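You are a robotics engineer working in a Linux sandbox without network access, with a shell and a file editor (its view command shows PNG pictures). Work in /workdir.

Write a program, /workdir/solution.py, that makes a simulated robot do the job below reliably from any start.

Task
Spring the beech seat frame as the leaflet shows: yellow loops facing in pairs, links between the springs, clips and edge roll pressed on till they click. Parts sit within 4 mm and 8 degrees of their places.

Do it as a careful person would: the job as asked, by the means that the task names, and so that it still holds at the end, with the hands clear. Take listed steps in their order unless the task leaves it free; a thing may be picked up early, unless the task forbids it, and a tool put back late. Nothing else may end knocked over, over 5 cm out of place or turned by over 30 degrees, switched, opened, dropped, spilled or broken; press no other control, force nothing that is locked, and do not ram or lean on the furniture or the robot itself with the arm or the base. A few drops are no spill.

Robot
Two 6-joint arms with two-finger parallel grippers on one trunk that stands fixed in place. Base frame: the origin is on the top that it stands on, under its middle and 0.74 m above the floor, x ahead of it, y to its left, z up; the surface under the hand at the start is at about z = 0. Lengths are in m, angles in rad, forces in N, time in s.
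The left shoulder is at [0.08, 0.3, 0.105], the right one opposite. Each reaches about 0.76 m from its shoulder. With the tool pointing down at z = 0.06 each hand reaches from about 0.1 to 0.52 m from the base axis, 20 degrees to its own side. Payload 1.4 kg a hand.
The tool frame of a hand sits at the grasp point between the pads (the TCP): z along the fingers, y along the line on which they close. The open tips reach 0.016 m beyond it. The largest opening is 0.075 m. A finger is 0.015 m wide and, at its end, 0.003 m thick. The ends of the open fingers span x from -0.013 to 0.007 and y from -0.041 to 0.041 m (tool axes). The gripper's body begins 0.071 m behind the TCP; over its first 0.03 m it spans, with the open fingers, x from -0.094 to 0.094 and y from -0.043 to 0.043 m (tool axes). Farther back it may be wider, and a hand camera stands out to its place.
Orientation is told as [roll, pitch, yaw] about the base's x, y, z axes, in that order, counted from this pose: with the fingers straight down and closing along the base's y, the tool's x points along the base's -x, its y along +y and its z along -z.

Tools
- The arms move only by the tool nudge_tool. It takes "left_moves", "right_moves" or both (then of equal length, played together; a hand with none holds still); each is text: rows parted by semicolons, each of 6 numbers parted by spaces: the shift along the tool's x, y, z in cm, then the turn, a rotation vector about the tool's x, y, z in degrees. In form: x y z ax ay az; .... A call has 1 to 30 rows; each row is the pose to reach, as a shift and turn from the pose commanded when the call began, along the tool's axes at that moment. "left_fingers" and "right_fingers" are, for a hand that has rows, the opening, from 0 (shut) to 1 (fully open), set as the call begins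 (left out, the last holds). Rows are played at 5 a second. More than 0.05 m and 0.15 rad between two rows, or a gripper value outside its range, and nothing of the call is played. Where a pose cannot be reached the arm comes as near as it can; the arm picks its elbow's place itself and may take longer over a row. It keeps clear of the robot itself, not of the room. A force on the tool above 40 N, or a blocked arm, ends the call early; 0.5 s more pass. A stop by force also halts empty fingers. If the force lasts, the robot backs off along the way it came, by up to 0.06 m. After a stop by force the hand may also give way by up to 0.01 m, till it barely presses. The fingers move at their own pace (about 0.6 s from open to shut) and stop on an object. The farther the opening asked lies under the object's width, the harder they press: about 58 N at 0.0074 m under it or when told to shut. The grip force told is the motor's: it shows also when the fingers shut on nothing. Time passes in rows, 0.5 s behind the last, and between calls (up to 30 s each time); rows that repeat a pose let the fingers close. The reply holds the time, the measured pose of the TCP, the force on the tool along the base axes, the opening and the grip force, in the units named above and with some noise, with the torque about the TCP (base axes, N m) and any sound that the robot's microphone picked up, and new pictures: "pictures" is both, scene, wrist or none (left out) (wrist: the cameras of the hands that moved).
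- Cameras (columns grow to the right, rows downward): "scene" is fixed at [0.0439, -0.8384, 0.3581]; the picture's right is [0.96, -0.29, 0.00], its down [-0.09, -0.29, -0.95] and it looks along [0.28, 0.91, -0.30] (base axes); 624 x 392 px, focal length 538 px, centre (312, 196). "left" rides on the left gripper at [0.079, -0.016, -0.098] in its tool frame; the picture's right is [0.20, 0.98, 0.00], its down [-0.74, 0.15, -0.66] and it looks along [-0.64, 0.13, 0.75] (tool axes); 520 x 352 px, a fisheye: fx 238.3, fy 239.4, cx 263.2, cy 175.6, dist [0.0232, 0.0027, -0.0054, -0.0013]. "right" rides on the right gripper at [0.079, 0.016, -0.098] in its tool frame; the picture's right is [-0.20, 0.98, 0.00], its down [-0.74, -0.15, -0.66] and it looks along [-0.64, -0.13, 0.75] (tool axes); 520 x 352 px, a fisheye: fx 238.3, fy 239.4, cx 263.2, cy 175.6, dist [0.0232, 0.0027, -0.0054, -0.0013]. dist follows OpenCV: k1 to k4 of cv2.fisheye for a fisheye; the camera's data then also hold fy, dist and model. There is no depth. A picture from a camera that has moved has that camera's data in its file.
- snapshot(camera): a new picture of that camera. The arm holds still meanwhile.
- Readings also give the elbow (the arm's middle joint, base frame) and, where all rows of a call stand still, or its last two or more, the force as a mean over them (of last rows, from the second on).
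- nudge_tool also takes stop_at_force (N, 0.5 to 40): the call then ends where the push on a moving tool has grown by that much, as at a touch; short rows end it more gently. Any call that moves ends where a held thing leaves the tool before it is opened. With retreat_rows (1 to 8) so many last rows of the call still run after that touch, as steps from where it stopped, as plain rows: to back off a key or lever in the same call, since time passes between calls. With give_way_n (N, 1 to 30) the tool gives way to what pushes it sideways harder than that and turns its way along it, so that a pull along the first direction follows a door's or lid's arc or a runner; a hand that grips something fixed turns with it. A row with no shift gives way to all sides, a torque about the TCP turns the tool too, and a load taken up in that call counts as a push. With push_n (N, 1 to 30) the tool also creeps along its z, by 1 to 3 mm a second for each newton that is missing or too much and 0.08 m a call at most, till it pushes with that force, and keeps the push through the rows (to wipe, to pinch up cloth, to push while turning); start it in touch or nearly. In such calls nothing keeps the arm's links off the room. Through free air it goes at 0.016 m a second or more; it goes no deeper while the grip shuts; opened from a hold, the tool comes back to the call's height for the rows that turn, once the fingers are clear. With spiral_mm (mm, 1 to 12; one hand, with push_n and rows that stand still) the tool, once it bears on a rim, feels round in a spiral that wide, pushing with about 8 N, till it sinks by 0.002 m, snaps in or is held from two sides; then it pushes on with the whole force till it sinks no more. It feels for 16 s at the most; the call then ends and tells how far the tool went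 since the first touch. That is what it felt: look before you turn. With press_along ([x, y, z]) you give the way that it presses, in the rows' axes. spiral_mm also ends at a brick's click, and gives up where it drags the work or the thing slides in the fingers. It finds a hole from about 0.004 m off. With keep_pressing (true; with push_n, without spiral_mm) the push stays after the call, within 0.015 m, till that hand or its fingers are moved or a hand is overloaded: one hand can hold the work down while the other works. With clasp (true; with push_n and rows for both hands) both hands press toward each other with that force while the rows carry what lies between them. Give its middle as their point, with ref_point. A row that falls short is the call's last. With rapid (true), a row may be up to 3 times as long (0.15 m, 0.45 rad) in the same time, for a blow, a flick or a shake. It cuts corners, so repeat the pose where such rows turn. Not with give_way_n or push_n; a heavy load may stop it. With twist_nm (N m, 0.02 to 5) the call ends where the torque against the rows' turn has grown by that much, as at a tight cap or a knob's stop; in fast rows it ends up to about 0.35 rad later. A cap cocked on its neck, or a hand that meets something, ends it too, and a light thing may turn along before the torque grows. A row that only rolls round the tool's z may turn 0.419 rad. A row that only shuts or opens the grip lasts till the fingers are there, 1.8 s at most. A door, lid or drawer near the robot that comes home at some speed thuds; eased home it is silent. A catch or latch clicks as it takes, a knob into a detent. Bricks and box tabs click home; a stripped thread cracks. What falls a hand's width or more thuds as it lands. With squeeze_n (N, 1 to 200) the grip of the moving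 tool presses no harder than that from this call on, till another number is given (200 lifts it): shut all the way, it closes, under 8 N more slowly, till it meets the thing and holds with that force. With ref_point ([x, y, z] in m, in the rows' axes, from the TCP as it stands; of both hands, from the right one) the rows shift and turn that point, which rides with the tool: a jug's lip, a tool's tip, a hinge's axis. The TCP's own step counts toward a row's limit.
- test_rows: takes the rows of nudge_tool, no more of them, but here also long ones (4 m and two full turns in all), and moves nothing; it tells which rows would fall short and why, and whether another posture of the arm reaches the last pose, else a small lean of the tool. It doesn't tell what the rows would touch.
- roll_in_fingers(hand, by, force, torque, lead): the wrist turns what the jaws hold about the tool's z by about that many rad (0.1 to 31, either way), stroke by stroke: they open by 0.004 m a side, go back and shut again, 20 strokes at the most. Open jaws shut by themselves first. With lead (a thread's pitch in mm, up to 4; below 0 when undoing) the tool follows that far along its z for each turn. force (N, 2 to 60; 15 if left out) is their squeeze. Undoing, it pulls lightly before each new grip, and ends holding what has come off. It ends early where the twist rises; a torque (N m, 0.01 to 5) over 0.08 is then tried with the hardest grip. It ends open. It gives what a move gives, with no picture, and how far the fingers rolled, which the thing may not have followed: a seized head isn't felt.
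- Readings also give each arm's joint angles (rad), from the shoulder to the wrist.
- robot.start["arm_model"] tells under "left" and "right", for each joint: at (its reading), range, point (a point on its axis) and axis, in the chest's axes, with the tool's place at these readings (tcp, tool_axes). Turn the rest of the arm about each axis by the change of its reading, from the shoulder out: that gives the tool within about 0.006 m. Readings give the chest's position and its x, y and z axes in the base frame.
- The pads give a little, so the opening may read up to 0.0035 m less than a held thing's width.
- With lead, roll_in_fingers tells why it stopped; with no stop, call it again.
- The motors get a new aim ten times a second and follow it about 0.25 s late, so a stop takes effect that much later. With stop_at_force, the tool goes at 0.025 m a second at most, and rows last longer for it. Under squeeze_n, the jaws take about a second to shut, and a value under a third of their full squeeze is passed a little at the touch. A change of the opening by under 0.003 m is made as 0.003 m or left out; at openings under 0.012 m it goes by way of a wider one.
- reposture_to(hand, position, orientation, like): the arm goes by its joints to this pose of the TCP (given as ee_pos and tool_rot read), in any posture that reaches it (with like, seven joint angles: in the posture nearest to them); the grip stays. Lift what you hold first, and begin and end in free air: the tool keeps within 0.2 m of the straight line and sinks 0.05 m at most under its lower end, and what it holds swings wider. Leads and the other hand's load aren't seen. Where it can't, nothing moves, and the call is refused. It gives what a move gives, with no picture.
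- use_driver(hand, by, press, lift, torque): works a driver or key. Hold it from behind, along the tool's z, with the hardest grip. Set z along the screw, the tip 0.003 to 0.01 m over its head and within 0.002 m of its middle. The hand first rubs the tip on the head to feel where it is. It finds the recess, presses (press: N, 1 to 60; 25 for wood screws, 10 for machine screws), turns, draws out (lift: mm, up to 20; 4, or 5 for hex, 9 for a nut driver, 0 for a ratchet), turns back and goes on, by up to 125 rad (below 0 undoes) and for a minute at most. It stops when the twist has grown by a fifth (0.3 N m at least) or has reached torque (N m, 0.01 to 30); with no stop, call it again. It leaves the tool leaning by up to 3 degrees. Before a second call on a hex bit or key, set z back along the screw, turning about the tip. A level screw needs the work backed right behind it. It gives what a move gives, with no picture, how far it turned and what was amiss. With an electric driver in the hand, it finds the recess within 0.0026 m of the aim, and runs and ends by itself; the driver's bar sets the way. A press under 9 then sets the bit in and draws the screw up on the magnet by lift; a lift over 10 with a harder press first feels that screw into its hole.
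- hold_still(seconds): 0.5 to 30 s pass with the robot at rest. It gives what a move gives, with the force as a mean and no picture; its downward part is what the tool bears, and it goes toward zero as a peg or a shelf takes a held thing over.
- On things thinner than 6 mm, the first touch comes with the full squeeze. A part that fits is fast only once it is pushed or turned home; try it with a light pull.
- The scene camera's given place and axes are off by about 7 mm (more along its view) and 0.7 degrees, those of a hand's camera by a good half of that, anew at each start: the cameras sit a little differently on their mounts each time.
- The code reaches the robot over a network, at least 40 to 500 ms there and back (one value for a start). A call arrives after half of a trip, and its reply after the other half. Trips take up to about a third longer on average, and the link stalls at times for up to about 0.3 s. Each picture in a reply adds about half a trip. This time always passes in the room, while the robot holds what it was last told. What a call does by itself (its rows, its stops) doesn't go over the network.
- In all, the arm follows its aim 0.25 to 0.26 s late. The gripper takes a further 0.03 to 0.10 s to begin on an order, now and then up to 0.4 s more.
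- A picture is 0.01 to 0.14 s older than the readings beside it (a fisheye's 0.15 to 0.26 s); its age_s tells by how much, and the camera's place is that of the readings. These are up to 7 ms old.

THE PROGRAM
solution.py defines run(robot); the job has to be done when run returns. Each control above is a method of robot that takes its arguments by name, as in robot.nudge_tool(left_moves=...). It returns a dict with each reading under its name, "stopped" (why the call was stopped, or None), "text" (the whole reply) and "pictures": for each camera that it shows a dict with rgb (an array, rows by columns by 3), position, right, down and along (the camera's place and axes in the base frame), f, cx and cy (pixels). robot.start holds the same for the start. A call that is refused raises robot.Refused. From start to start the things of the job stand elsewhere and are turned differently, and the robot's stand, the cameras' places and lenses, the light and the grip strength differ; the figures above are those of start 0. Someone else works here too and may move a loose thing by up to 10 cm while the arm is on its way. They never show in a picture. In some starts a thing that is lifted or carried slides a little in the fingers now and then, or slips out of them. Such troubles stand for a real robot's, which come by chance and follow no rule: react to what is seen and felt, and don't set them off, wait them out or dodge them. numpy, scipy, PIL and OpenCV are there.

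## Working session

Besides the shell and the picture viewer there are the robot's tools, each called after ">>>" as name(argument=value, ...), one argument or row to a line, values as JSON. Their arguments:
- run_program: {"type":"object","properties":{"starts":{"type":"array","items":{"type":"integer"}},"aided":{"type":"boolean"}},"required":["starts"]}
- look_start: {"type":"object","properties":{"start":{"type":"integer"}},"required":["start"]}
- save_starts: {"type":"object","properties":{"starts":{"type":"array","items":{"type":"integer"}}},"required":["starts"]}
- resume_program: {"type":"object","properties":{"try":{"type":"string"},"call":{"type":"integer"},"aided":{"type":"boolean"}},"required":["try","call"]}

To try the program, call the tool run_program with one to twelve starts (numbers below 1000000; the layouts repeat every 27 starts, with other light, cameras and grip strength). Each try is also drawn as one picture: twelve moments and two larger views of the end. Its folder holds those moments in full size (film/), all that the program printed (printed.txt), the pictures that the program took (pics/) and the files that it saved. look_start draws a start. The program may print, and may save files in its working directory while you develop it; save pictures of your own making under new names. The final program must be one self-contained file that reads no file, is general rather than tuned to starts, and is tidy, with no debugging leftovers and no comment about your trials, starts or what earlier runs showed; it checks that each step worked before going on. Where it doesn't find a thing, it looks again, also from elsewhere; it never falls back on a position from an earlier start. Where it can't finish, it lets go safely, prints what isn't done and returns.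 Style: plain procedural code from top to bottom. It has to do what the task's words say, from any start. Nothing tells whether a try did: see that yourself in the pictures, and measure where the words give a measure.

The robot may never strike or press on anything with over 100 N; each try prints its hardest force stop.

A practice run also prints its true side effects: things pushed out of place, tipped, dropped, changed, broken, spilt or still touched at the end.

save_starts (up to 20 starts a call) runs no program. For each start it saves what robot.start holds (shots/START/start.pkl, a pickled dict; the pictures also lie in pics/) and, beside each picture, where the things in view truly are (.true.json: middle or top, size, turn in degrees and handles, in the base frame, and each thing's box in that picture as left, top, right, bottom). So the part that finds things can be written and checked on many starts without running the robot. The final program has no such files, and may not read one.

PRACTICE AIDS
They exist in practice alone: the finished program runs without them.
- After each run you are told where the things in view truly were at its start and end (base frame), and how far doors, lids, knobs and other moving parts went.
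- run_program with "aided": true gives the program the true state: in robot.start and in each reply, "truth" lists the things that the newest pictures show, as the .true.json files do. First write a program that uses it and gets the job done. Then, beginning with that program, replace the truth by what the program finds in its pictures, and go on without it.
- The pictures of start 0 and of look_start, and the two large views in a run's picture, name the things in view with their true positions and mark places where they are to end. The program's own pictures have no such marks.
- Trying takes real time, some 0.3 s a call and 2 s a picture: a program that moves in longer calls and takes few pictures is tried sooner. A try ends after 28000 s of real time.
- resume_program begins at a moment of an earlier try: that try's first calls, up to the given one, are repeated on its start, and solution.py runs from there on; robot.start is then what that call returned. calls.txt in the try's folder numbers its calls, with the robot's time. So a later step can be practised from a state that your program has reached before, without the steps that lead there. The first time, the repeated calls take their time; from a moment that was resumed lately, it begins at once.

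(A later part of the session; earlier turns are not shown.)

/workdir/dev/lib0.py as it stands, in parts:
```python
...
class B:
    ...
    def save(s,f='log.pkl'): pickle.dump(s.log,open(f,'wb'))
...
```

>>> run_program(
  starts=[249,250,251,252,253,254,255,256,257,258,259,260],
)

```text
start 249: the program ran to its end; ended at 1074 s after 427 calls; force stops 0; side effects: none; picture: runs/061_start249/film.png
truly, at the start (base frame, m): beech seat frame middle [0.286, 0.267, 0.022], turned -88.0 degrees; zigzag spring middle [0.167, 0.593, 0.01], turned 12.0 degrees; zigzag spring middle [0.268, 0.588, 0.01], turned 7.0 degrees; zigzag spring middle [0.36, 0.574, 0.01], turned 3.0 degrees; zigzag spring middle [0.444, 0.567, 0.01], turned -1.0 degrees; spring link middle [0.346, -0.059, 0.01], turned -113.0 degrees; spring link middle [0.336, -0.204, 0.01], turned -102.0 degrees; spring link middle [0.563, -0.067, 0.01], turned 40.0 degrees; spring link middle [0.44, -0.122, 0.01], turned -133.0 degrees; spring clip middle [0.19, -0.049, 0.019], turned -113.0 degrees; spring clip middle [0.172, -0.091, 0.019], turned -113.0 degrees; spring clip middle [0.154, -0.133, 0.019], turned -113.0 degrees; spring clip middle [0.136, -0.176, 0.019], turned -113.0 degrees; spring clip middle [0.242, -0.071, 0.019], turned -113.0 degrees; spring clip middle [0.223, -0.113, 0.019], turned -113.0 degrees; spring clip middle [0.205, -0.156, 0.019], turned -113.0 degrees
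truly, at the end (base frame, m): beech seat frame middle [0.297, 0.266, 0.022], turned -90.0 degrees; zigzag spring middle [0.308, 0.358, 0.038], turned -90.0 degrees; zigzag spring middle [0.307, 0.236, 0.038], turned -91.0 degrees; zigzag spring middle [0.306, 0.174, 0.038], turned 89.0 degrees; zigzag spring middle [0.307, 0.297, 0.038], turned 90.0 degrees; spring link middle [0.308, 0.328, 0.048], turned 90.0 degrees; spring link middle [0.305, 0.205, 0.048], turned -90.0 degrees; spring link middle [0.283, 0.267, 0.048], turned -90.0 degrees; spring link middle [0.332, 0.266, 0.048], turned 90.0 degrees; spring clip middle [0.197, 0.36, 0.031], turned 90.0 degrees; spring clip middle [0.417, 0.297, 0.031], turned -90.0 degrees; spring clip middle [0.418, 0.359, 0.031], turned -90.0 degrees; spring clip middle [0.197, 0.236, 0.031], turned -90.0 degrees; spring clip middle [0.417, 0.173, 0.031], turned -90.0 degrees; spring clip middle [0.196, 0.174, 0.031], turned -90.0 degrees; spring clip middle [0.417, 0.235, 0.031], turned -90.0 degrees

start 250: the program ran to its end; ended at 1035 s after 407 calls; force stops 0; side effects: none; picture: runs/061_start250/film.png
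truly, at the start (base frame, m): beech seat frame middle [0.367, 0.252, 0.022], turned -93.0 degrees; zigzag spring middle [0.209, 0.589, 0.01], turned 5.0 degrees; zigzag spring middle [0.319, 0.564, 0.01], turned -20.0 degrees; zigzag spring middle [0.432, 0.594, 0.01], turned 2.0 degrees; zigzag spring middle [0.6, 0.654, 0.01], turned 14.0 degrees; spring link middle [0.359, -0.099, 0.01], turned -75.0 degrees; spring link middle [0.531, -0.188, 0.01], turned -94.0 degrees; spring link middle [0.563, -0.05, 0.01], turned 132.0 degrees; spring link middle [0.427, -0.223, 0.01], turned -48.0 degrees; spring clip middle [0.18, -0.079, 0.019], turned -64.0 degrees; spring clip middle [0.2, -0.121, 0.019], turned -64.0 degrees; spring clip middle [0.22, -0.162, 0.019], turned -64.0 degrees; spring clip middle [0.24, -0.203, 0.019], turned -64.0 degrees; spring clip middle [0.231, -0.055, 0.019], turned -64.0 degrees; spring clip middle [0.251, -0.096, 0.019], turned -64.0 degrees; spring clip middle [0.271, -0.138, 0.019], turned -64.0 degrees
truly, at the end (base frame, m): beech seat frame middle [0.367, 0.252, 0.022], turned -93.0 degrees; zigzag spring middle [0.382, 0.345, 0.038], turned -94.0 degrees; zigzag spring middle [0.375, 0.221, 0.038], turned -94.0 degrees; zigzag spring middle [0.379, 0.282, 0.038], turned 86.0 degrees; zigzag spring middle [0.372, 0.159, 0.038], turned 86.0 degrees; spring link middle [0.38, 0.314, 0.048], turned 88.0 degrees; spring link middle [0.372, 0.19, 0.048], turned -93.0 degrees; spring link middle [0.352, 0.254, 0.048], turned 86.0 degrees; spring link middle [0.401, 0.249, 0.048], turned 86.0 degrees; spring clip middle [0.493, 0.338, 0.031], turned 86.0 degrees; spring clip middle [0.489, 0.276, 0.031], turned 87.0 degrees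; spring clip middle [0.273, 0.351, 0.031], turned 87.0 degrees; spring clip middle [0.482, 0.152, 0.031], turned -94.0 degrees; spring clip middle [0.485, 0.214, 0.031], turned -94.0 degrees; spring clip middle [0.269, 0.289, 0.031], turned 86.0 degrees; spring clip middle [0.265, 0.228, 0.031], turned -94.0 degrees

start 251: the program ran to its end; ended at 1066 s after 405 calls; force stops 0; side effects: none; picture: runs/061_start251/film.png
truly, at the start (base frame, m): beech seat frame middle [0.308, 0.037, 0.022], turned -84.0 degrees; zigzag spring middle [0.238, 0.393, 0.01], turned 15.0 degrees; zigzag spring middle [0.344, 0.386, 0.01], turned 3.0 degrees; zigzag spring middle [0.419, 0.365, 0.01], turned 0.0 degrees; zigzag spring middle [0.523, 0.351, 0.01], turned -7.0 degrees; spring link middle [0.446, -0.305, 0.01], turned -97.0 degrees; spring link middle [0.375, -0.411, 0.01], turned 108.0 degrees; spring link middle [0.397, -0.289, 0.01], turned -112.0 degrees; spring link middle [0.519, -0.388, 0.01], turned -77.0 degrees; spring clip middle [0.213, -0.276, 0.019], turned -116.0 degrees; spring clip middle [0.193, -0.317, 0.019], turned -116.0 degrees; spring clip middle [0.172, -0.358, 0.019], turned -116.0 degrees; spring clip middle [0.152, -0.4, 0.019], turned -116.0 degrees; spring clip middle [0.263, -0.301, 0.019], turned -116.0 degrees; spring clip middle [0.243, -0.342, 0.019], turned -116.0 degrees; spring clip middle [0.223, -0.383, 0.019], turned -116.0 degrees
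truly, at the end (base frame, m): beech seat frame middle [0.308, 0.037, 0.022], turned -84.0 degrees; zigzag spring middle [0.328, -0.053, 0.038], turned 96.0 degrees; zigzag spring middle [0.321, 0.009, 0.038], turned -84.0 degrees; zigzag spring middle [0.309, 0.13, 0.038], turned -84.0 degrees; zigzag spring middle [0.314, 0.069, 0.038], turned 96.0 degrees; spring link middle [0.294, 0.037, 0.048], turned -84.0 degrees; spring link middle [0.31, 0.101, 0.048], turned -84.0 degrees; spring link middle [0.324, -0.023, 0.048], turned -84.0 degrees; spring link middle [0.342, 0.042, 0.048], turned 96.0 degrees; spring clip middle [0.424, 0.08, 0.031], turned -84.0 degrees; spring clip middle [0.198, 0.119, 0.031], turned 96.0 degrees; spring clip middle [0.218, -0.066, 0.031], turned 96.0 degrees; spring clip middle [0.205, 0.057, 0.031], turned -84.0 degrees; spring clip middle [0.417, 0.142, 0.031], turned -84.0 degrees; spring clip middle [0.211, -0.005, 0.031], turned -84.0 degrees; spring clip middle [0.431, 0.019, 0.031], turned 95.0 degrees

start 252: the program ran to its end; ended at 1022 s after 369 calls; force stops 0; side effects: none; picture: runs/061_start252/film.png
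truly, at the start (base frame, m): beech seat frame middle [0.39, -0.184, 0.022], turned 95.0 degrees; zigzag spring middle [0.141, 0.053, 0.01], turned 24.0 degrees; zigzag spring middle [0.269, 0.174, 0.01], turned 0.0 degrees; zigzag spring middle [0.337, 0.129, 0.01], turned 0.0 degrees; zigzag spring middle [0.449, 0.168, 0.01], turned 16.0 degrees; spring link middle [0.402, -0.487, 0.01], turned -118.0 degrees; spring link middle [0.4, -0.632, 0.01], turned -80.0 degrees; spring link middle [0.479, -0.486, 0.01], turned -85.0 degrees; spring link middle [0.553, -0.509, 0.01], turned -60.0 degrees; spring clip middle [0.279, -0.474, 0.019], turned -117.0 degrees; spring clip middle [0.258, -0.515, 0.019], turned -117.0 degrees; spring clip middle [0.237, -0.556, 0.019], turned -117.0 degrees; spring clip middle [0.216, -0.597, 0.019], turned -117.0 degrees; spring clip middle [0.329, -0.499, 0.019], turned -117.0 degrees; spring clip middle [0.308, -0.54, 0.019], turned -117.0 degrees; spring clip middle [0.287, -0.581, 0.019], turned -117.0 degrees
truly, at the end (base frame, m): beech seat frame middle [0.384, -0.184, 0.022], turned 94.0 degrees; zigzag spring middle [0.376, -0.214, 0.038], turned -86.0 degrees; zigzag spring middle [0.381, -0.277, 0.038], turned 94.0 degrees; zigzag spring middle [0.373, -0.154, 0.038], turned 94.0 degrees; zigzag spring middle [0.37, -0.092, 0.038], turned -86.0 degrees; spring link middle [0.379, -0.246, 0.048], turned 93.0 degrees; spring link middle [0.371, -0.123, 0.048], turned 93.0 degrees; spring link middle [0.35, -0.187, 0.048], turned 93.0 degrees; spring link middle [0.399, -0.182, 0.048], turned 94.0 degrees; spring clip middle [0.258, -0.099, 0.031], turned -86.0 degrees; spring clip middle [0.262, -0.161, 0.031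], turned -86.0 degrees; spring clip middle [0.266, -0.223, 0.031], turned -86.0 degrees; spring clip middle [0.27, -0.285, 0.031], turned -86.0 degrees; spring clip middle [0.49, -0.271, 0.031], turned -86.0 degrees; edge roll middle [0.52, -0.176, 0.045], turned -86.0 degrees; clip block middle [0.273, -0.548, 0.01], turned -117.0 degrees

start 253: the program ran to its end; ended at 1116 s after 440 calls; force stops 0; side effects: none; picture: runs/061_start253/film.png
truly, at the start (base frame, m): beech seat frame middle [0.384, 0.225, 0.022], turned -85.0 degrees; zigzag spring middle [0.146, 0.545, 0.01], turned 29.0 degrees; zigzag spring middle [0.301, 0.598, 0.01], turned -2.0 degrees; zigzag spring middle [0.395, 0.576, 0.01], turned 11.0 degrees; zigzag spring middle [0.545, 0.567, 0.01], turned 163.0 degrees; spring link middle [0.416, -0.053, 0.01], turned -107.0 degrees; spring link middle [0.444, -0.195, 0.01], turned -68.0 degrees; spring link middle [0.526, -0.047, 0.01], turned -112.0 degrees; spring link middle [0.606, -0.175, 0.01], turned -65.0 degrees; spring clip middle [0.266, -0.14, 0.019], turned -80.0 degrees; spring clip middle [0.274, -0.185, 0.019], turned -80.0 degrees; spring clip middle [0.281, -0.23, 0.019], turned -80.0 degrees; spring clip middle [0.313, -0.085, 0.019], turned -80.0 degrees; spring clip middle [0.321, -0.13, 0.019], turned -80.0 degrees; spring clip middle [0.329, -0.176, 0.019], turned -80.0 degrees; spring clip middle [0.336, -0.221, 0.019], turned -80.0 degrees
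truly, at the end (base frame, m): beech seat frame middle [0.384, 0.225, 0.022], turned -85.0 degrees; zigzag spring middle [0.386, 0.319, 0.038], turned -85.0 degrees; zigzag spring middle [0.397, 0.196, 0.038], turned -85.0 degrees; zigzag spring middle [0.392, 0.256, 0.038], turned 95.0 degrees; zigzag spring middle [0.401, 0.135, 0.038], turned 95.0 degrees; spring link middle [0.389, 0.288, 0.048], turned -84.0 degrees; spring link middle [0.419, 0.228, 0.048], turned 95.0 degrees; spring link middle [0.399, 0.164, 0.048], turned -85.0 degrees; spring link middle [0.37, 0.224, 0.048], turned -85.0 degrees; spring clip middle [0.282, 0.247, 0.031], turned 95.0 degrees; spring clip middle [0.276, 0.309, 0.031], turned 95.0 degrees; spring clip middle [0.507, 0.205, 0.031], turned -85.0 degrees; spring clip middle [0.292, 0.124, 0.031], turned -85.0 degrees; spring clip middle [0.501, 0.267, 0.031], turned -85.0 degrees; spring clip middle [0.496, 0.328, 0.031], turned 95.0 degrees; spring clip middle [0.287, 0.186, 0.031], turned -85.0 degrees

start 254: the program ran to its end; ended at 922 s after 360 calls; force stops 0; side effects: none; picture: runs/061_start254/film.png
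truly, at the start (base frame, m): beech seat frame middle [0.32, 0.029, 0.022], turned 82.0 degrees; zigzag spring middle [0.259, 0.396, 0.01], turned -6.0 degrees; zigzag spring middle [0.332, 0.361, 0.01], turned 0.0 degrees; zigzag spring middle [0.405, 0.337, 0.01], turned 4.0 degrees; zigzag spring middle [0.5, 0.362, 0.01], turned 4.0 degrees; spring link middle [0.352, -0.304, 0.01], turned -113.0 degrees; spring link middle [0.559, -0.319, 0.01], turned -77.0 degrees; spring link middle [0.55, -0.175, 0.01], turned -99.0 degrees; spring link middle [0.468, -0.337, 0.01], turned -124.0 degrees; spring clip middle [0.205, -0.294, 0.019], turned -95.0 degrees; spring clip middle [0.201, -0.34, 0.019], turned -95.0 degrees; spring clip middle [0.198, -0.386, 0.019], turned -95.0 degrees; spring clip middle [0.194, -0.431, 0.019], turned -95.0 degrees; spring clip middle [0.261, -0.298, 0.019], turned -95.0 degrees; spring clip middle [0.257, -0.344, 0.019], turned -95.0 degrees; spring clip middle [0.254, -0.39, 0.019], turned -95.0 degrees
truly, at the end (base frame, m): beech seat frame middle [0.32, 0.029, 0.022], turned 82.0 degrees; zigzag spring middle [0.313, 0.06, 0.038], turned 82.0 degrees; zigzag spring middle [0.297, -0.062, 0.038], turned 82.0 degrees; zigzag spring middle [0.322, 0.122, 0.038], turned -98.0 degrees; zigzag spring middle [0.305, 0.0, 0.038], turned -98.0 degrees; spring link middle [0.301, -0.032, 0.048], turned -98.0 degrees; spring link middle [0.285, 0.033, 0.048], turned -97.0 degrees; spring link middle [0.333, 0.027, 0.048], turned -98.0 degrees; spring link middle [0.316, 0.091, 0.048], turned -98.0 degrees; spring clip middle [0.213, 0.137, 0.031], turned -98.0 degrees; spring clip middle [0.205, 0.075, 0.031], turned 82.0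 degrees; spring clip middle [0.432, 0.107, 0.031], turned 82.0 degrees; spring clip middle [0.188, -0.048, 0.031], turned -98.0 degrees; spring clip middle [0.423, 0.046, 0.031], turned -97.0 degrees; spring clip middle [0.415, -0.015, 0.031], turned -98.0 degrees; spring clip middle [0.197, 0.014, 0.031], turned 82.0 degrees

start 255: the program ran to its end; ended at 974 s after 385 calls; force stops 0; side effects: none; picture: runs/061_start255/film.png
truly, at the start (base frame, m): beech seat frame middle [0.317, 0.186, 0.022], turned -80.0 degrees; zigzag spring middle [0.217, 0.534, 0.01], turned 11.0 degrees; zigzag spring middle [0.319, 0.554, 0.01], turned 9.0 degrees; zigzag spring middle [0.419, 0.509, 0.01], turned -1.0 degrees; zigzag spring middle [0.574, 0.513, 0.01], turned 37.0 degrees; spring link middle [0.533, -0.107, 0.01], turned -81.0 degrees; spring link middle [0.387, -0.237, 0.01], turned -117.0 degrees; spring link middle [0.397, -0.146, 0.01], turned -63.0 degrees; spring link middle [0.514, -0.229, 0.01], turned -118.0 degrees; spring clip middle [0.248, -0.104, 0.019], turned -118.0 degrees; spring clip middle [0.226, -0.145, 0.019], turned -118.0 degrees; spring clip middle [0.204, -0.185, 0.019], turned -118.0 degrees; spring clip middle [0.183, -0.226, 0.019], turned -118.0 degrees; spring clip middle [0.297, -0.13, 0.019], turned -118.0 degrees; spring clip middle [0.275, -0.171, 0.019], turned -118.0 degrees; spring clip middle [0.254, -0.212, 0.019], turned -118.0 degrees
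truly, at the end (base frame, m): beech seat frame middle [0.317, 0.186, 0.022], turned -80.0 degrees; zigzag spring middle [0.31, 0.278, 0.038], turned -80.0 degrees; zigzag spring middle [0.333, 0.157, 0.038], turned -80.0 degrees; zigzag spring middle [0.323, 0.216, 0.038], turned 101.0 degrees; zigzag spring middle [0.344, 0.097, 0.038], turned 100.0 degrees; spring link middle [0.351, 0.191, 0.048], turned -80.0 degrees; spring link middle [0.304, 0.183, 0.048], turned -80.0 degrees; spring link middle [0.316, 0.247, 0.048], turned -78.0 degrees; spring link middle [0.337, 0.128, 0.048], turned -80.0 degrees; spring clip middle [0.201, 0.26, 0.031], turned -80.0 degrees; spring clip middle [0.44, 0.177, 0.031], turned -80.0 degrees; spring clip middle [0.429, 0.238, 0.031], turned -80.0 degrees; spring clip middle [0.223, 0.138, 0.031], turned 100.0 degrees; spring clip middle [0.451, 0.116, 0.031], turned -80.0 degrees; spring clip middle [0.418, 0.299, 0.031], turned -79.0 degrees; spring clip middle [0.212, 0.199, 0.031], turned -80.0 degrees

start 256: the program ran to its end; ended at 1219 s after 470 calls; force stops 0; side effects: none; picture: runs/061_start256/film.png
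truly, at the start (base frame, m): beech seat frame middle [0.39, 0.144, 0.022], turned -87.0 degrees; zigzag spring middle [0.243, 0.443, 0.01], turned -11.0 degrees; zigzag spring middle [0.347, 0.491, 0.01], turned 5.0 degrees; zigzag spring middle [0.425, 0.509, 0.01], turned 1.0 degrees; zigzag spring middle [0.51, 0.475, 0.01], turned -5.0 degrees; spring link middle [0.413, -0.193, 0.01], turned -86.0 degrees; spring link middle [0.551, -0.275, 0.01], turned -107.0 degrees; spring link middle [0.591, -0.144, 0.01], turned -117.0 degrees; spring link middle [0.459, -0.329, 0.01], turned 88.0 degrees; spring clip middle [0.3, -0.201, 0.019], turned -97.0 degrees; spring clip middle [0.294, -0.246, 0.019], turned -97.0 degrees; spring clip middle [0.289, -0.292, 0.019], turned -97.0 degrees; spring clip middle [0.283, -0.338, 0.019], turned -97.0 degrees; spring clip middle [0.356, -0.207, 0.019], turned -97.0 degrees; spring clip middle [0.35, -0.253, 0.019], turned -97.0 degrees; spring clip middle [0.345, -0.299, 0.019], turned -97.0 degrees
truly, at the end (base frame, m): beech seat frame middle [0.39, 0.144, 0.022], turned -87.0 degrees; zigzag spring middle [0.398, 0.174, 0.038], turned 93.0 degrees; zigzag spring middle [0.394, 0.236, 0.038], turned -87.0 degrees; zigzag spring middle [0.402, 0.115, 0.038], turned -86.0 degrees; zigzag spring middle [0.406, 0.052, 0.038], turned 94.0 degrees; spring link middle [0.403, 0.084, 0.048], turned -87.0 degrees; spring link middle [0.396, 0.205, 0.048], turned 94.0 degrees; spring link middle [0.425, 0.146, 0.048], turned -86.0 degrees; spring link middle [0.376, 0.144, 0.048], turned -86.0 degrees; spring clip middle [0.512, 0.12, 0.031], turned -86.0 degrees; spring clip middle [0.508, 0.182, 0.031], turned -86.0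 degrees; spring clip middle [0.288, 0.169, 0.031], turned -87.0 degrees; spring clip middle [0.504, 0.244, 0.031], turned -86.0 degrees; spring clip middle [0.284, 0.231, 0.031], turned -86.0 degrees; spring clip middle [0.296, 0.045, 0.031], turned -86.0 degrees; spring clip middle [0.292, 0.107, 0.031], turned -87.0 degrees

start 257: the program ran to its end; ended at 1023 s after 396 calls; force stops 0; side effects: none; picture: runs/061_start257/film.png
truly, at the start (base frame, m): beech seat frame middle [0.395, 0.076, 0.022], turned -97.0 degrees; zigzag spring middle [0.165, 0.319, 0.01], turned -4.0 degrees; zigzag spring middle [0.274, 0.443, 0.01], turned -14.0 degrees; zigzag spring middle [0.408, 0.411, 0.01], turned 5.0 degrees; zigzag spring middle [0.508, 0.434, 0.01], turned -1.0 degrees; spring link middle [0.41, -0.24, 0.01], turned 18.0 degrees; spring link middle [0.529, -0.362, 0.01], turned -94.0 degrees; spring link middle [0.529, -0.234, 0.01], turned -72.0 degrees; spring link middle [0.629, -0.317, 0.01], turned -103.0 degrees; spring clip middle [0.267, -0.256, 0.019], turned -88.0 degrees; spring clip middle [0.269, -0.302, 0.019], turned -88.0 degrees; spring clip middle [0.27, -0.348, 0.019], turned -88.0 degrees; spring clip middle [0.272, -0.394, 0.019], turned -88.0 degrees; spring clip middle [0.323, -0.254, 0.019], turned -88.0 degrees; spring clip middle [0.325, -0.3, 0.019], turned -88.0 degrees; spring clip middle [0.326, -0.346, 0.019], turned -88.0 degrees
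truly, at the end (base frame, m): beech seat frame middle [0.395, 0.076, 0.022], turned -97.0 degrees; zigzag spring middle [0.394, -0.017, 0.038], turned 83.0 degrees; zigzag spring middle [0.415, 0.166, 0.038], turned -97.0 degrees; zigzag spring middle [0.401, 0.046, 0.038], turned -97.0 degrees; zigzag spring middle [0.408, 0.105, 0.038], turned 83.0 degrees; spring link middle [0.411, 0.136, 0.048], turned 84.0 degrees; spring link middle [0.379, 0.079, 0.048], turned 83.0 degrees; spring link middle [0.396, 0.015, 0.048], turned 84.0 degrees; spring link middle [0.43, 0.072, 0.048], turned -97.0 degrees; spring clip middle [0.292, 0.057, 0.031], turned -97.0 degrees; spring clip middle [0.299, 0.119, 0.031], turned 83.0 degrees; spring clip middle [0.306, 0.18, 0.031], turned 83.0 degrees; spring clip middle [0.525, 0.154, 0.031], turned -97.0 degrees; spring clip middle [0.51, 0.031, 0.031], turned -97.0 degrees; spring clip middle [0.503, -0.031, 0.031], turned -97.0 degrees; spring clip middle [0.518, 0.092, 0.031], turned -97.0 degrees

start 258: the program ran to its end; ended at 1004 s after 404 calls; force stops 0; side effects: none; picture: runs/061_start258/film.png
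truly, at the start (base frame, m): beech seat frame middle [0.304, 0.156, 0.022], turned 5.0 degrees; zigzag spring middle [0.163, 0.454, 0.01], turned 6.0 degrees; zigzag spring middle [0.288, 0.489, 0.01], turned -6.0 degrees; zigzag spring middle [0.394, 0.46, 0.01], turned -6.0 degrees; zigzag spring middle [0.515, 0.47, 0.01], turned -27.0 degrees; spring link middle [0.428, -0.199, 0.01], turned -34.0 degrees; spring link middle [0.414, -0.287, 0.01], turned -129.0 degrees; spring link middle [0.506, -0.079, 0.01], turned -91.0 degrees; spring link middle [0.498, -0.188, 0.01], turned -75.0 degrees; spring clip middle [0.275, -0.186, 0.019], turned -110.0 degrees; spring clip middle [0.26, -0.229, 0.019], turned -110.0 degrees; spring clip middle [0.244, -0.272, 0.019], turned -110.0 degrees; spring clip middle [0.228, -0.315, 0.019], turned -110.0 degrees; spring clip middle [0.328, -0.205, 0.019], turned -110.0 degrees; spring clip middle [0.312, -0.248, 0.019], turned -110.0 degrees; spring clip middle [0.297, -0.291, 0.019], turned -110.0 degrees
truly, at the end (base frame, m): beech seat frame middle [0.304, 0.156, 0.022], turned 5.0 degrees; zigzag spring middle [0.273, 0.164, 0.038], turned -176.0 degrees; zigzag spring middle [0.333, 0.169, 0.038], turned 4.0 degrees; zigzag spring middle [0.212, 0.158, 0.038], turned 5.0 degrees; zigzag spring middle [0.396, 0.173, 0.038], turned -175.0 degrees; spring link middle [0.304, 0.143, 0.048], turned 5.0 degrees; spring link middle [0.243, 0.161, 0.048], turned 5.0 degrees; spring link middle [0.301, 0.192, 0.048], turned -175.0 degrees; spring link middle [0.365, 0.171, 0.048], turned -176.0 degrees; spring clip middle [0.262, 0.273, 0.031], turned -175.0 degrees; spring clip middle [0.386, 0.284, 0.031], turned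 5.0 degrees; spring clip middle [0.405, 0.065, 0.031], turned -175.0 degrees; spring clip middle [0.201, 0.268, 0.031], turned -175.0 degrees; spring clip middle [0.324, 0.279, 0.031], turned -175.0 degrees; spring clip middle [0.22, 0.048, 0.031], turned 5.0 degrees; spring clip middle [0.282, 0.054, 0.031], turned 5.0 degrees

start 259: the program ran to its end; ended at 1220 s after 425 calls; force stops 0; side effects: none; picture: runs/061_start259/film.png
truly, at the start (base frame, m): beech seat frame middle [0.423, 0.12, 0.022], turned -93.0 degrees; zigzag spring middle [0.207, 0.461, 0.01], turned -28.0 degrees; zigzag spring middle [0.355, 0.5, 0.01], turned 0.0 degrees; zigzag spring middle [0.433, 0.479, 0.01], turned -1.0 degrees; zigzag spring middle [0.526, 0.447, 0.01], turned 1.0 degrees; spring link middle [0.527, -0.196, 0.01], turned -89.0 degrees; spring link middle [0.543, -0.284, 0.01], turned -109.0 degrees; spring link middle [0.431, -0.237, 0.01], turned -82.0 degrees; spring link middle [0.598, -0.202, 0.01], turned -109.0 degrees; spring clip middle [0.273, -0.22, 0.019], turned -80.0 degrees; spring clip middle [0.281, -0.265, 0.019], turned -80.0 degrees; spring clip middle [0.288, -0.311, 0.019], turned -80.0 degrees; spring clip middle [0.296, -0.356, 0.019], turned -80.0 degrees; spring clip middle [0.328, -0.21, 0.019], turned -80.0 degrees; spring clip middle [0.336, -0.256, 0.019], turned -80.0 degrees; spring clip middle [0.344, -0.301, 0.019], turned -80.0 degrees
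truly, at the end (base frame, m): beech seat frame middle [0.423, 0.12, 0.022], turned -93.0 degrees; zigzag spring middle [0.437, 0.213, 0.038], turned -92.0 degrees; zigzag spring middle [0.433, 0.15, 0.038], turned 87.0 degrees; zigzag spring middle [0.432, 0.091, 0.038], turned -93.0 degrees; zigzag spring middle [0.428, 0.029, 0.038], turned 87.0 degrees; spring link middle [0.408, 0.121, 0.048], turned -93.0 degrees; spring link middle [0.436, 0.181, 0.048], turned 86.0 degrees; spring link middle [0.429, 0.06, 0.048], turned -93.0 degrees; spring link middle [0.457, 0.119, 0.048], turned -92.0 degrees; spring clip middle [0.327, 0.218, 0.031], turned -93.0 degrees; spring clip middle [0.324, 0.156, 0.031], turned 87.0 degrees; spring clip middle [0.542, 0.084, 0.031], turned -93.0 degrees; spring clip middle [0.318, 0.032, 0.031], turned -92.0 degrees; spring clip middle [0.544, 0.146, 0.031], turned -92.0 degrees; spring clip middle [0.539, 0.022, 0.031], turned -92.0 degrees; spring clip middle [0.321, 0.094, 0.031], turned -92.0 degrees

start 260: the program ran to its end; ended at 1222 s after 418 calls; force stops 0; side effects: none; picture: runs/061_start260/film.png
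truly, at the start (base frame, m): beech seat frame middle [0.335, 0.223, 0.022], turned -170.0 degrees; zigzag spring middle [0.246, 0.531, 0.01], turned -15.0 degrees; zigzag spring middle [0.355, 0.576, 0.01], turned 1.0 degrees; zigzag spring middle [0.419, 0.565, 0.01], turned 0.0 degrees; zigzag spring middle [0.493, 0.561, 0.01], turned -1.0 degrees; spring link middle [0.392, -0.07, 0.01], turned 107.0 degrees; spring link middle [0.409, -0.203, 0.01], turned -99.0 degrees; spring link middle [0.549, -0.106, 0.01], turned -65.0 degrees; spring link middle [0.481, -0.198, 0.01], turned -90.0 degrees; spring clip middle [0.127, -0.068, 0.019], turned -65.0 degrees; spring clip middle [0.147, -0.11, 0.019], turned -65.0 degrees; spring clip middle [0.167, -0.151, 0.019], turned -65.0 degrees; spring clip middle [0.186, -0.193, 0.019], turned -65.0 degrees; spring clip middle [0.178, -0.044, 0.019], turned -65.0 degrees; spring clip middle [0.198, -0.086, 0.019], turned -65.0 degrees; spring clip middle [0.217, -0.127, 0.019], turned -65.0 degrees
truly, at the end (base frame, m): beech seat frame middle [0.335, 0.223, 0.022], turned -170.0 degrees; zigzag spring middle [0.308, 0.207, 0.038], turned -170.0 degrees; zigzag spring middle [0.427, 0.229, 0.038], turned -170.0 degrees; zigzag spring middle [0.245, 0.197, 0.038], turned 10.0 degrees; zigzag spring middle [0.365, 0.217, 0.038], turned 9.0 degrees; spring link middle [0.396, 0.222, 0.048], turned -169.0 degrees; spring link middle [0.332, 0.237, 0.048], turned -169.0 degrees; spring link middle [0.34, 0.188, 0.048], turned 10.0 degrees; spring link middle [0.277, 0.202, 0.048], turned -171.0 degrees; spring clip middle [0.348, 0.327, 0.031], turned -170.0 degrees; spring clip middle [0.409, 0.338, 0.031],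 turned 10.0 degrees; spring clip middle [0.386, 0.11, 0.031], turned 10.0 degrees; spring clip middle [0.447, 0.12, 0.031], turned 10.0 degrees; spring clip middle [0.226, 0.306, 0.031], turned -170.0 degrees; spring clip middle [0.287, 0.316, 0.031], turned -170.0 degrees; spring clip middle [0.325, 0.099, 0.031], turned 11.0 degrees
```

```bash
cd /workdir; ls runs/061_start249 runs/061_start249/film; for d in runs/061_*; do echo "$d: $(wc -c < $d/printed.txt) bytes printed; snaps $(grep -o -i 'snap[^s]' $d/calls.txt | wc -l)"; cat $d/printed.txt; done; python3 -c "
from PIL import Image
print(Image.open('runs/061_start249/film.png').size)"; tail -3 runs/061_start249/calls.txt | cut -c1-300
```

```text
runs/061_start249:
calls.txt
film
film.png
pics
printed.txt
solution.py

runs/061_start249/film:
00_0s.png
01_40s.png
02_77s.png
03_137s.png
04_196s.png
05_250s.png
06_358s.png
07_442s.png
08_618s.png
09_857s.png
10_955s.png
11_1074s.png
runs/061_start249: 0 bytes printed; snaps 0
runs/061_start250: 0 bytes printed; snaps 0
runs/061_start251: 0 bytes printed; snaps 0
runs/061_start252: 0 bytes printed; snaps 0
runs/061_start253: 0 bytes printed; snaps 0
runs/061_start254: 0 bytes printed; snaps 0
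runs/061_start255: 0 bytes printed; snaps 0
runs/061_start256: 0 bytes printed; snaps 0
runs/061_start257: 0 bytes printed; snaps 0
runs/061_start258: 0 bytes printed; snaps 0
runs/061_start259: 0 bytes printed; snaps 0
runs/061_start260: 0 bytes printed; snaps 0
(1280, 1000)
425 1070.3 s nudge_tool
426 1070.4 s snapshot
427 1074.1 s nudge_tool
```

View /workdir/runs/061_start249/film.png

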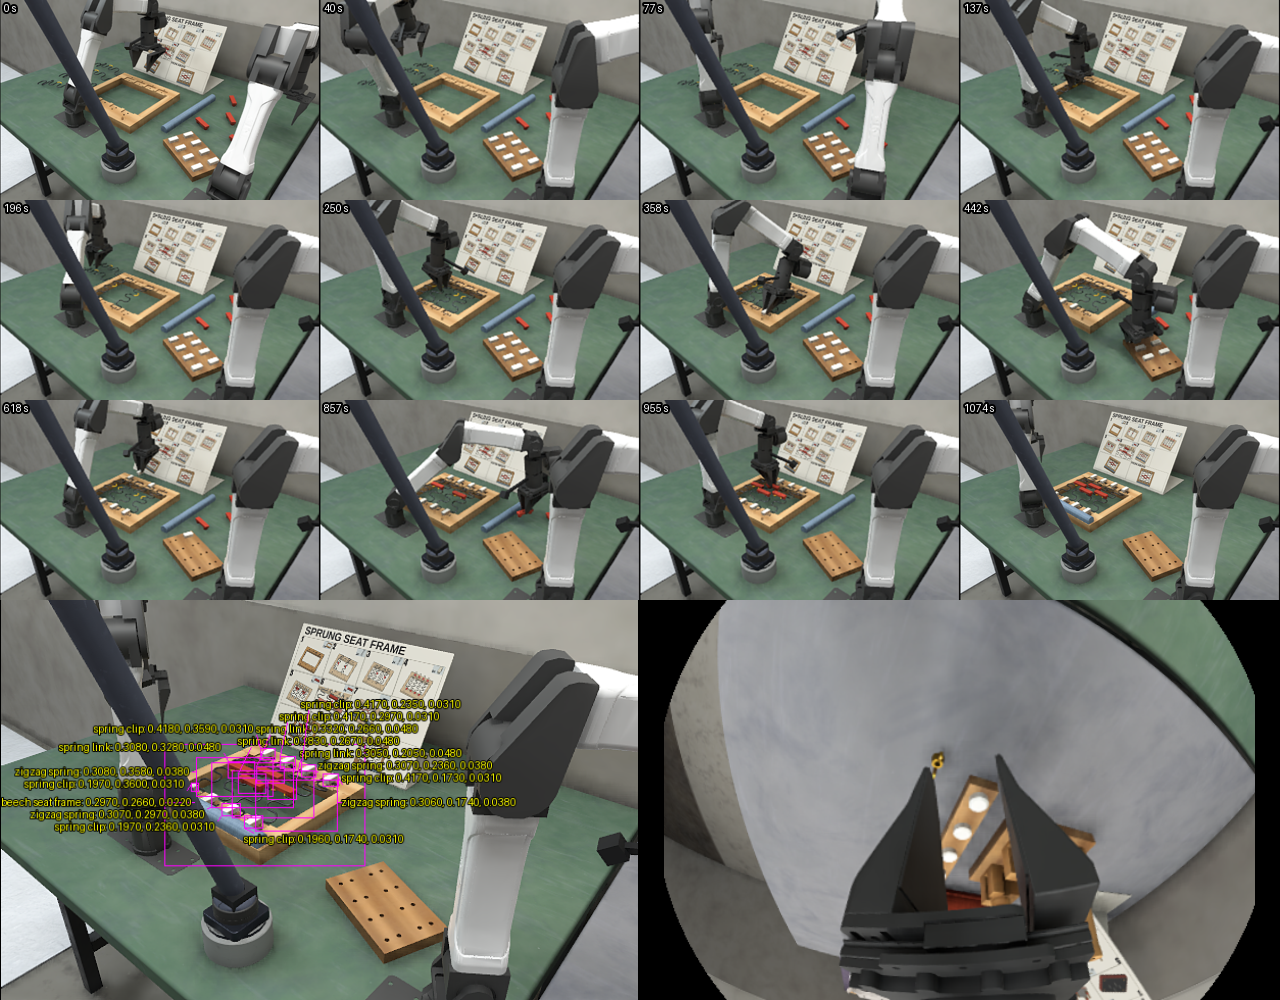

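```bash
cd /workdir && ls runs/061_start249/pics | tail -4; ls runs/061_start249/pics | wc -l; cat > tmp/ends.py <<'EOF'
import sys, glob, os
from PIL import Image, ImageDraw
runs = sorted(glob.glob(f'runs/{sys.argv[1]}_*'))
for name, pick in (('tmp/m.png', lambda r: sorted(glob.glob(r + '/pics/*.png'))[-1]), ('tmp/m2.png', lambda r: sorted(glob.glob(r + '/film/*.png'))[-1])):
    sheet = Image.new('RGB', (3 * 520, 4 * 352))
    for k, r in enumerate(runs):
        im = Image.open(pick(r)).convert('RGB').resize((520, 352))
        ImageDraw.Draw(im).text((4, 4), os.path.basename(r) + ' ' + os.path.basename(pick(r)), fill=(255, 255, 0))
        sheet.paste(im, (520 * (k % 3), 352 * (k // 3)))
    sheet.save(name)
EOF
python3 tmp/ends.py 061
```

```text
466_right.json
466_right.png
478_left.json
478_left.png
206
```

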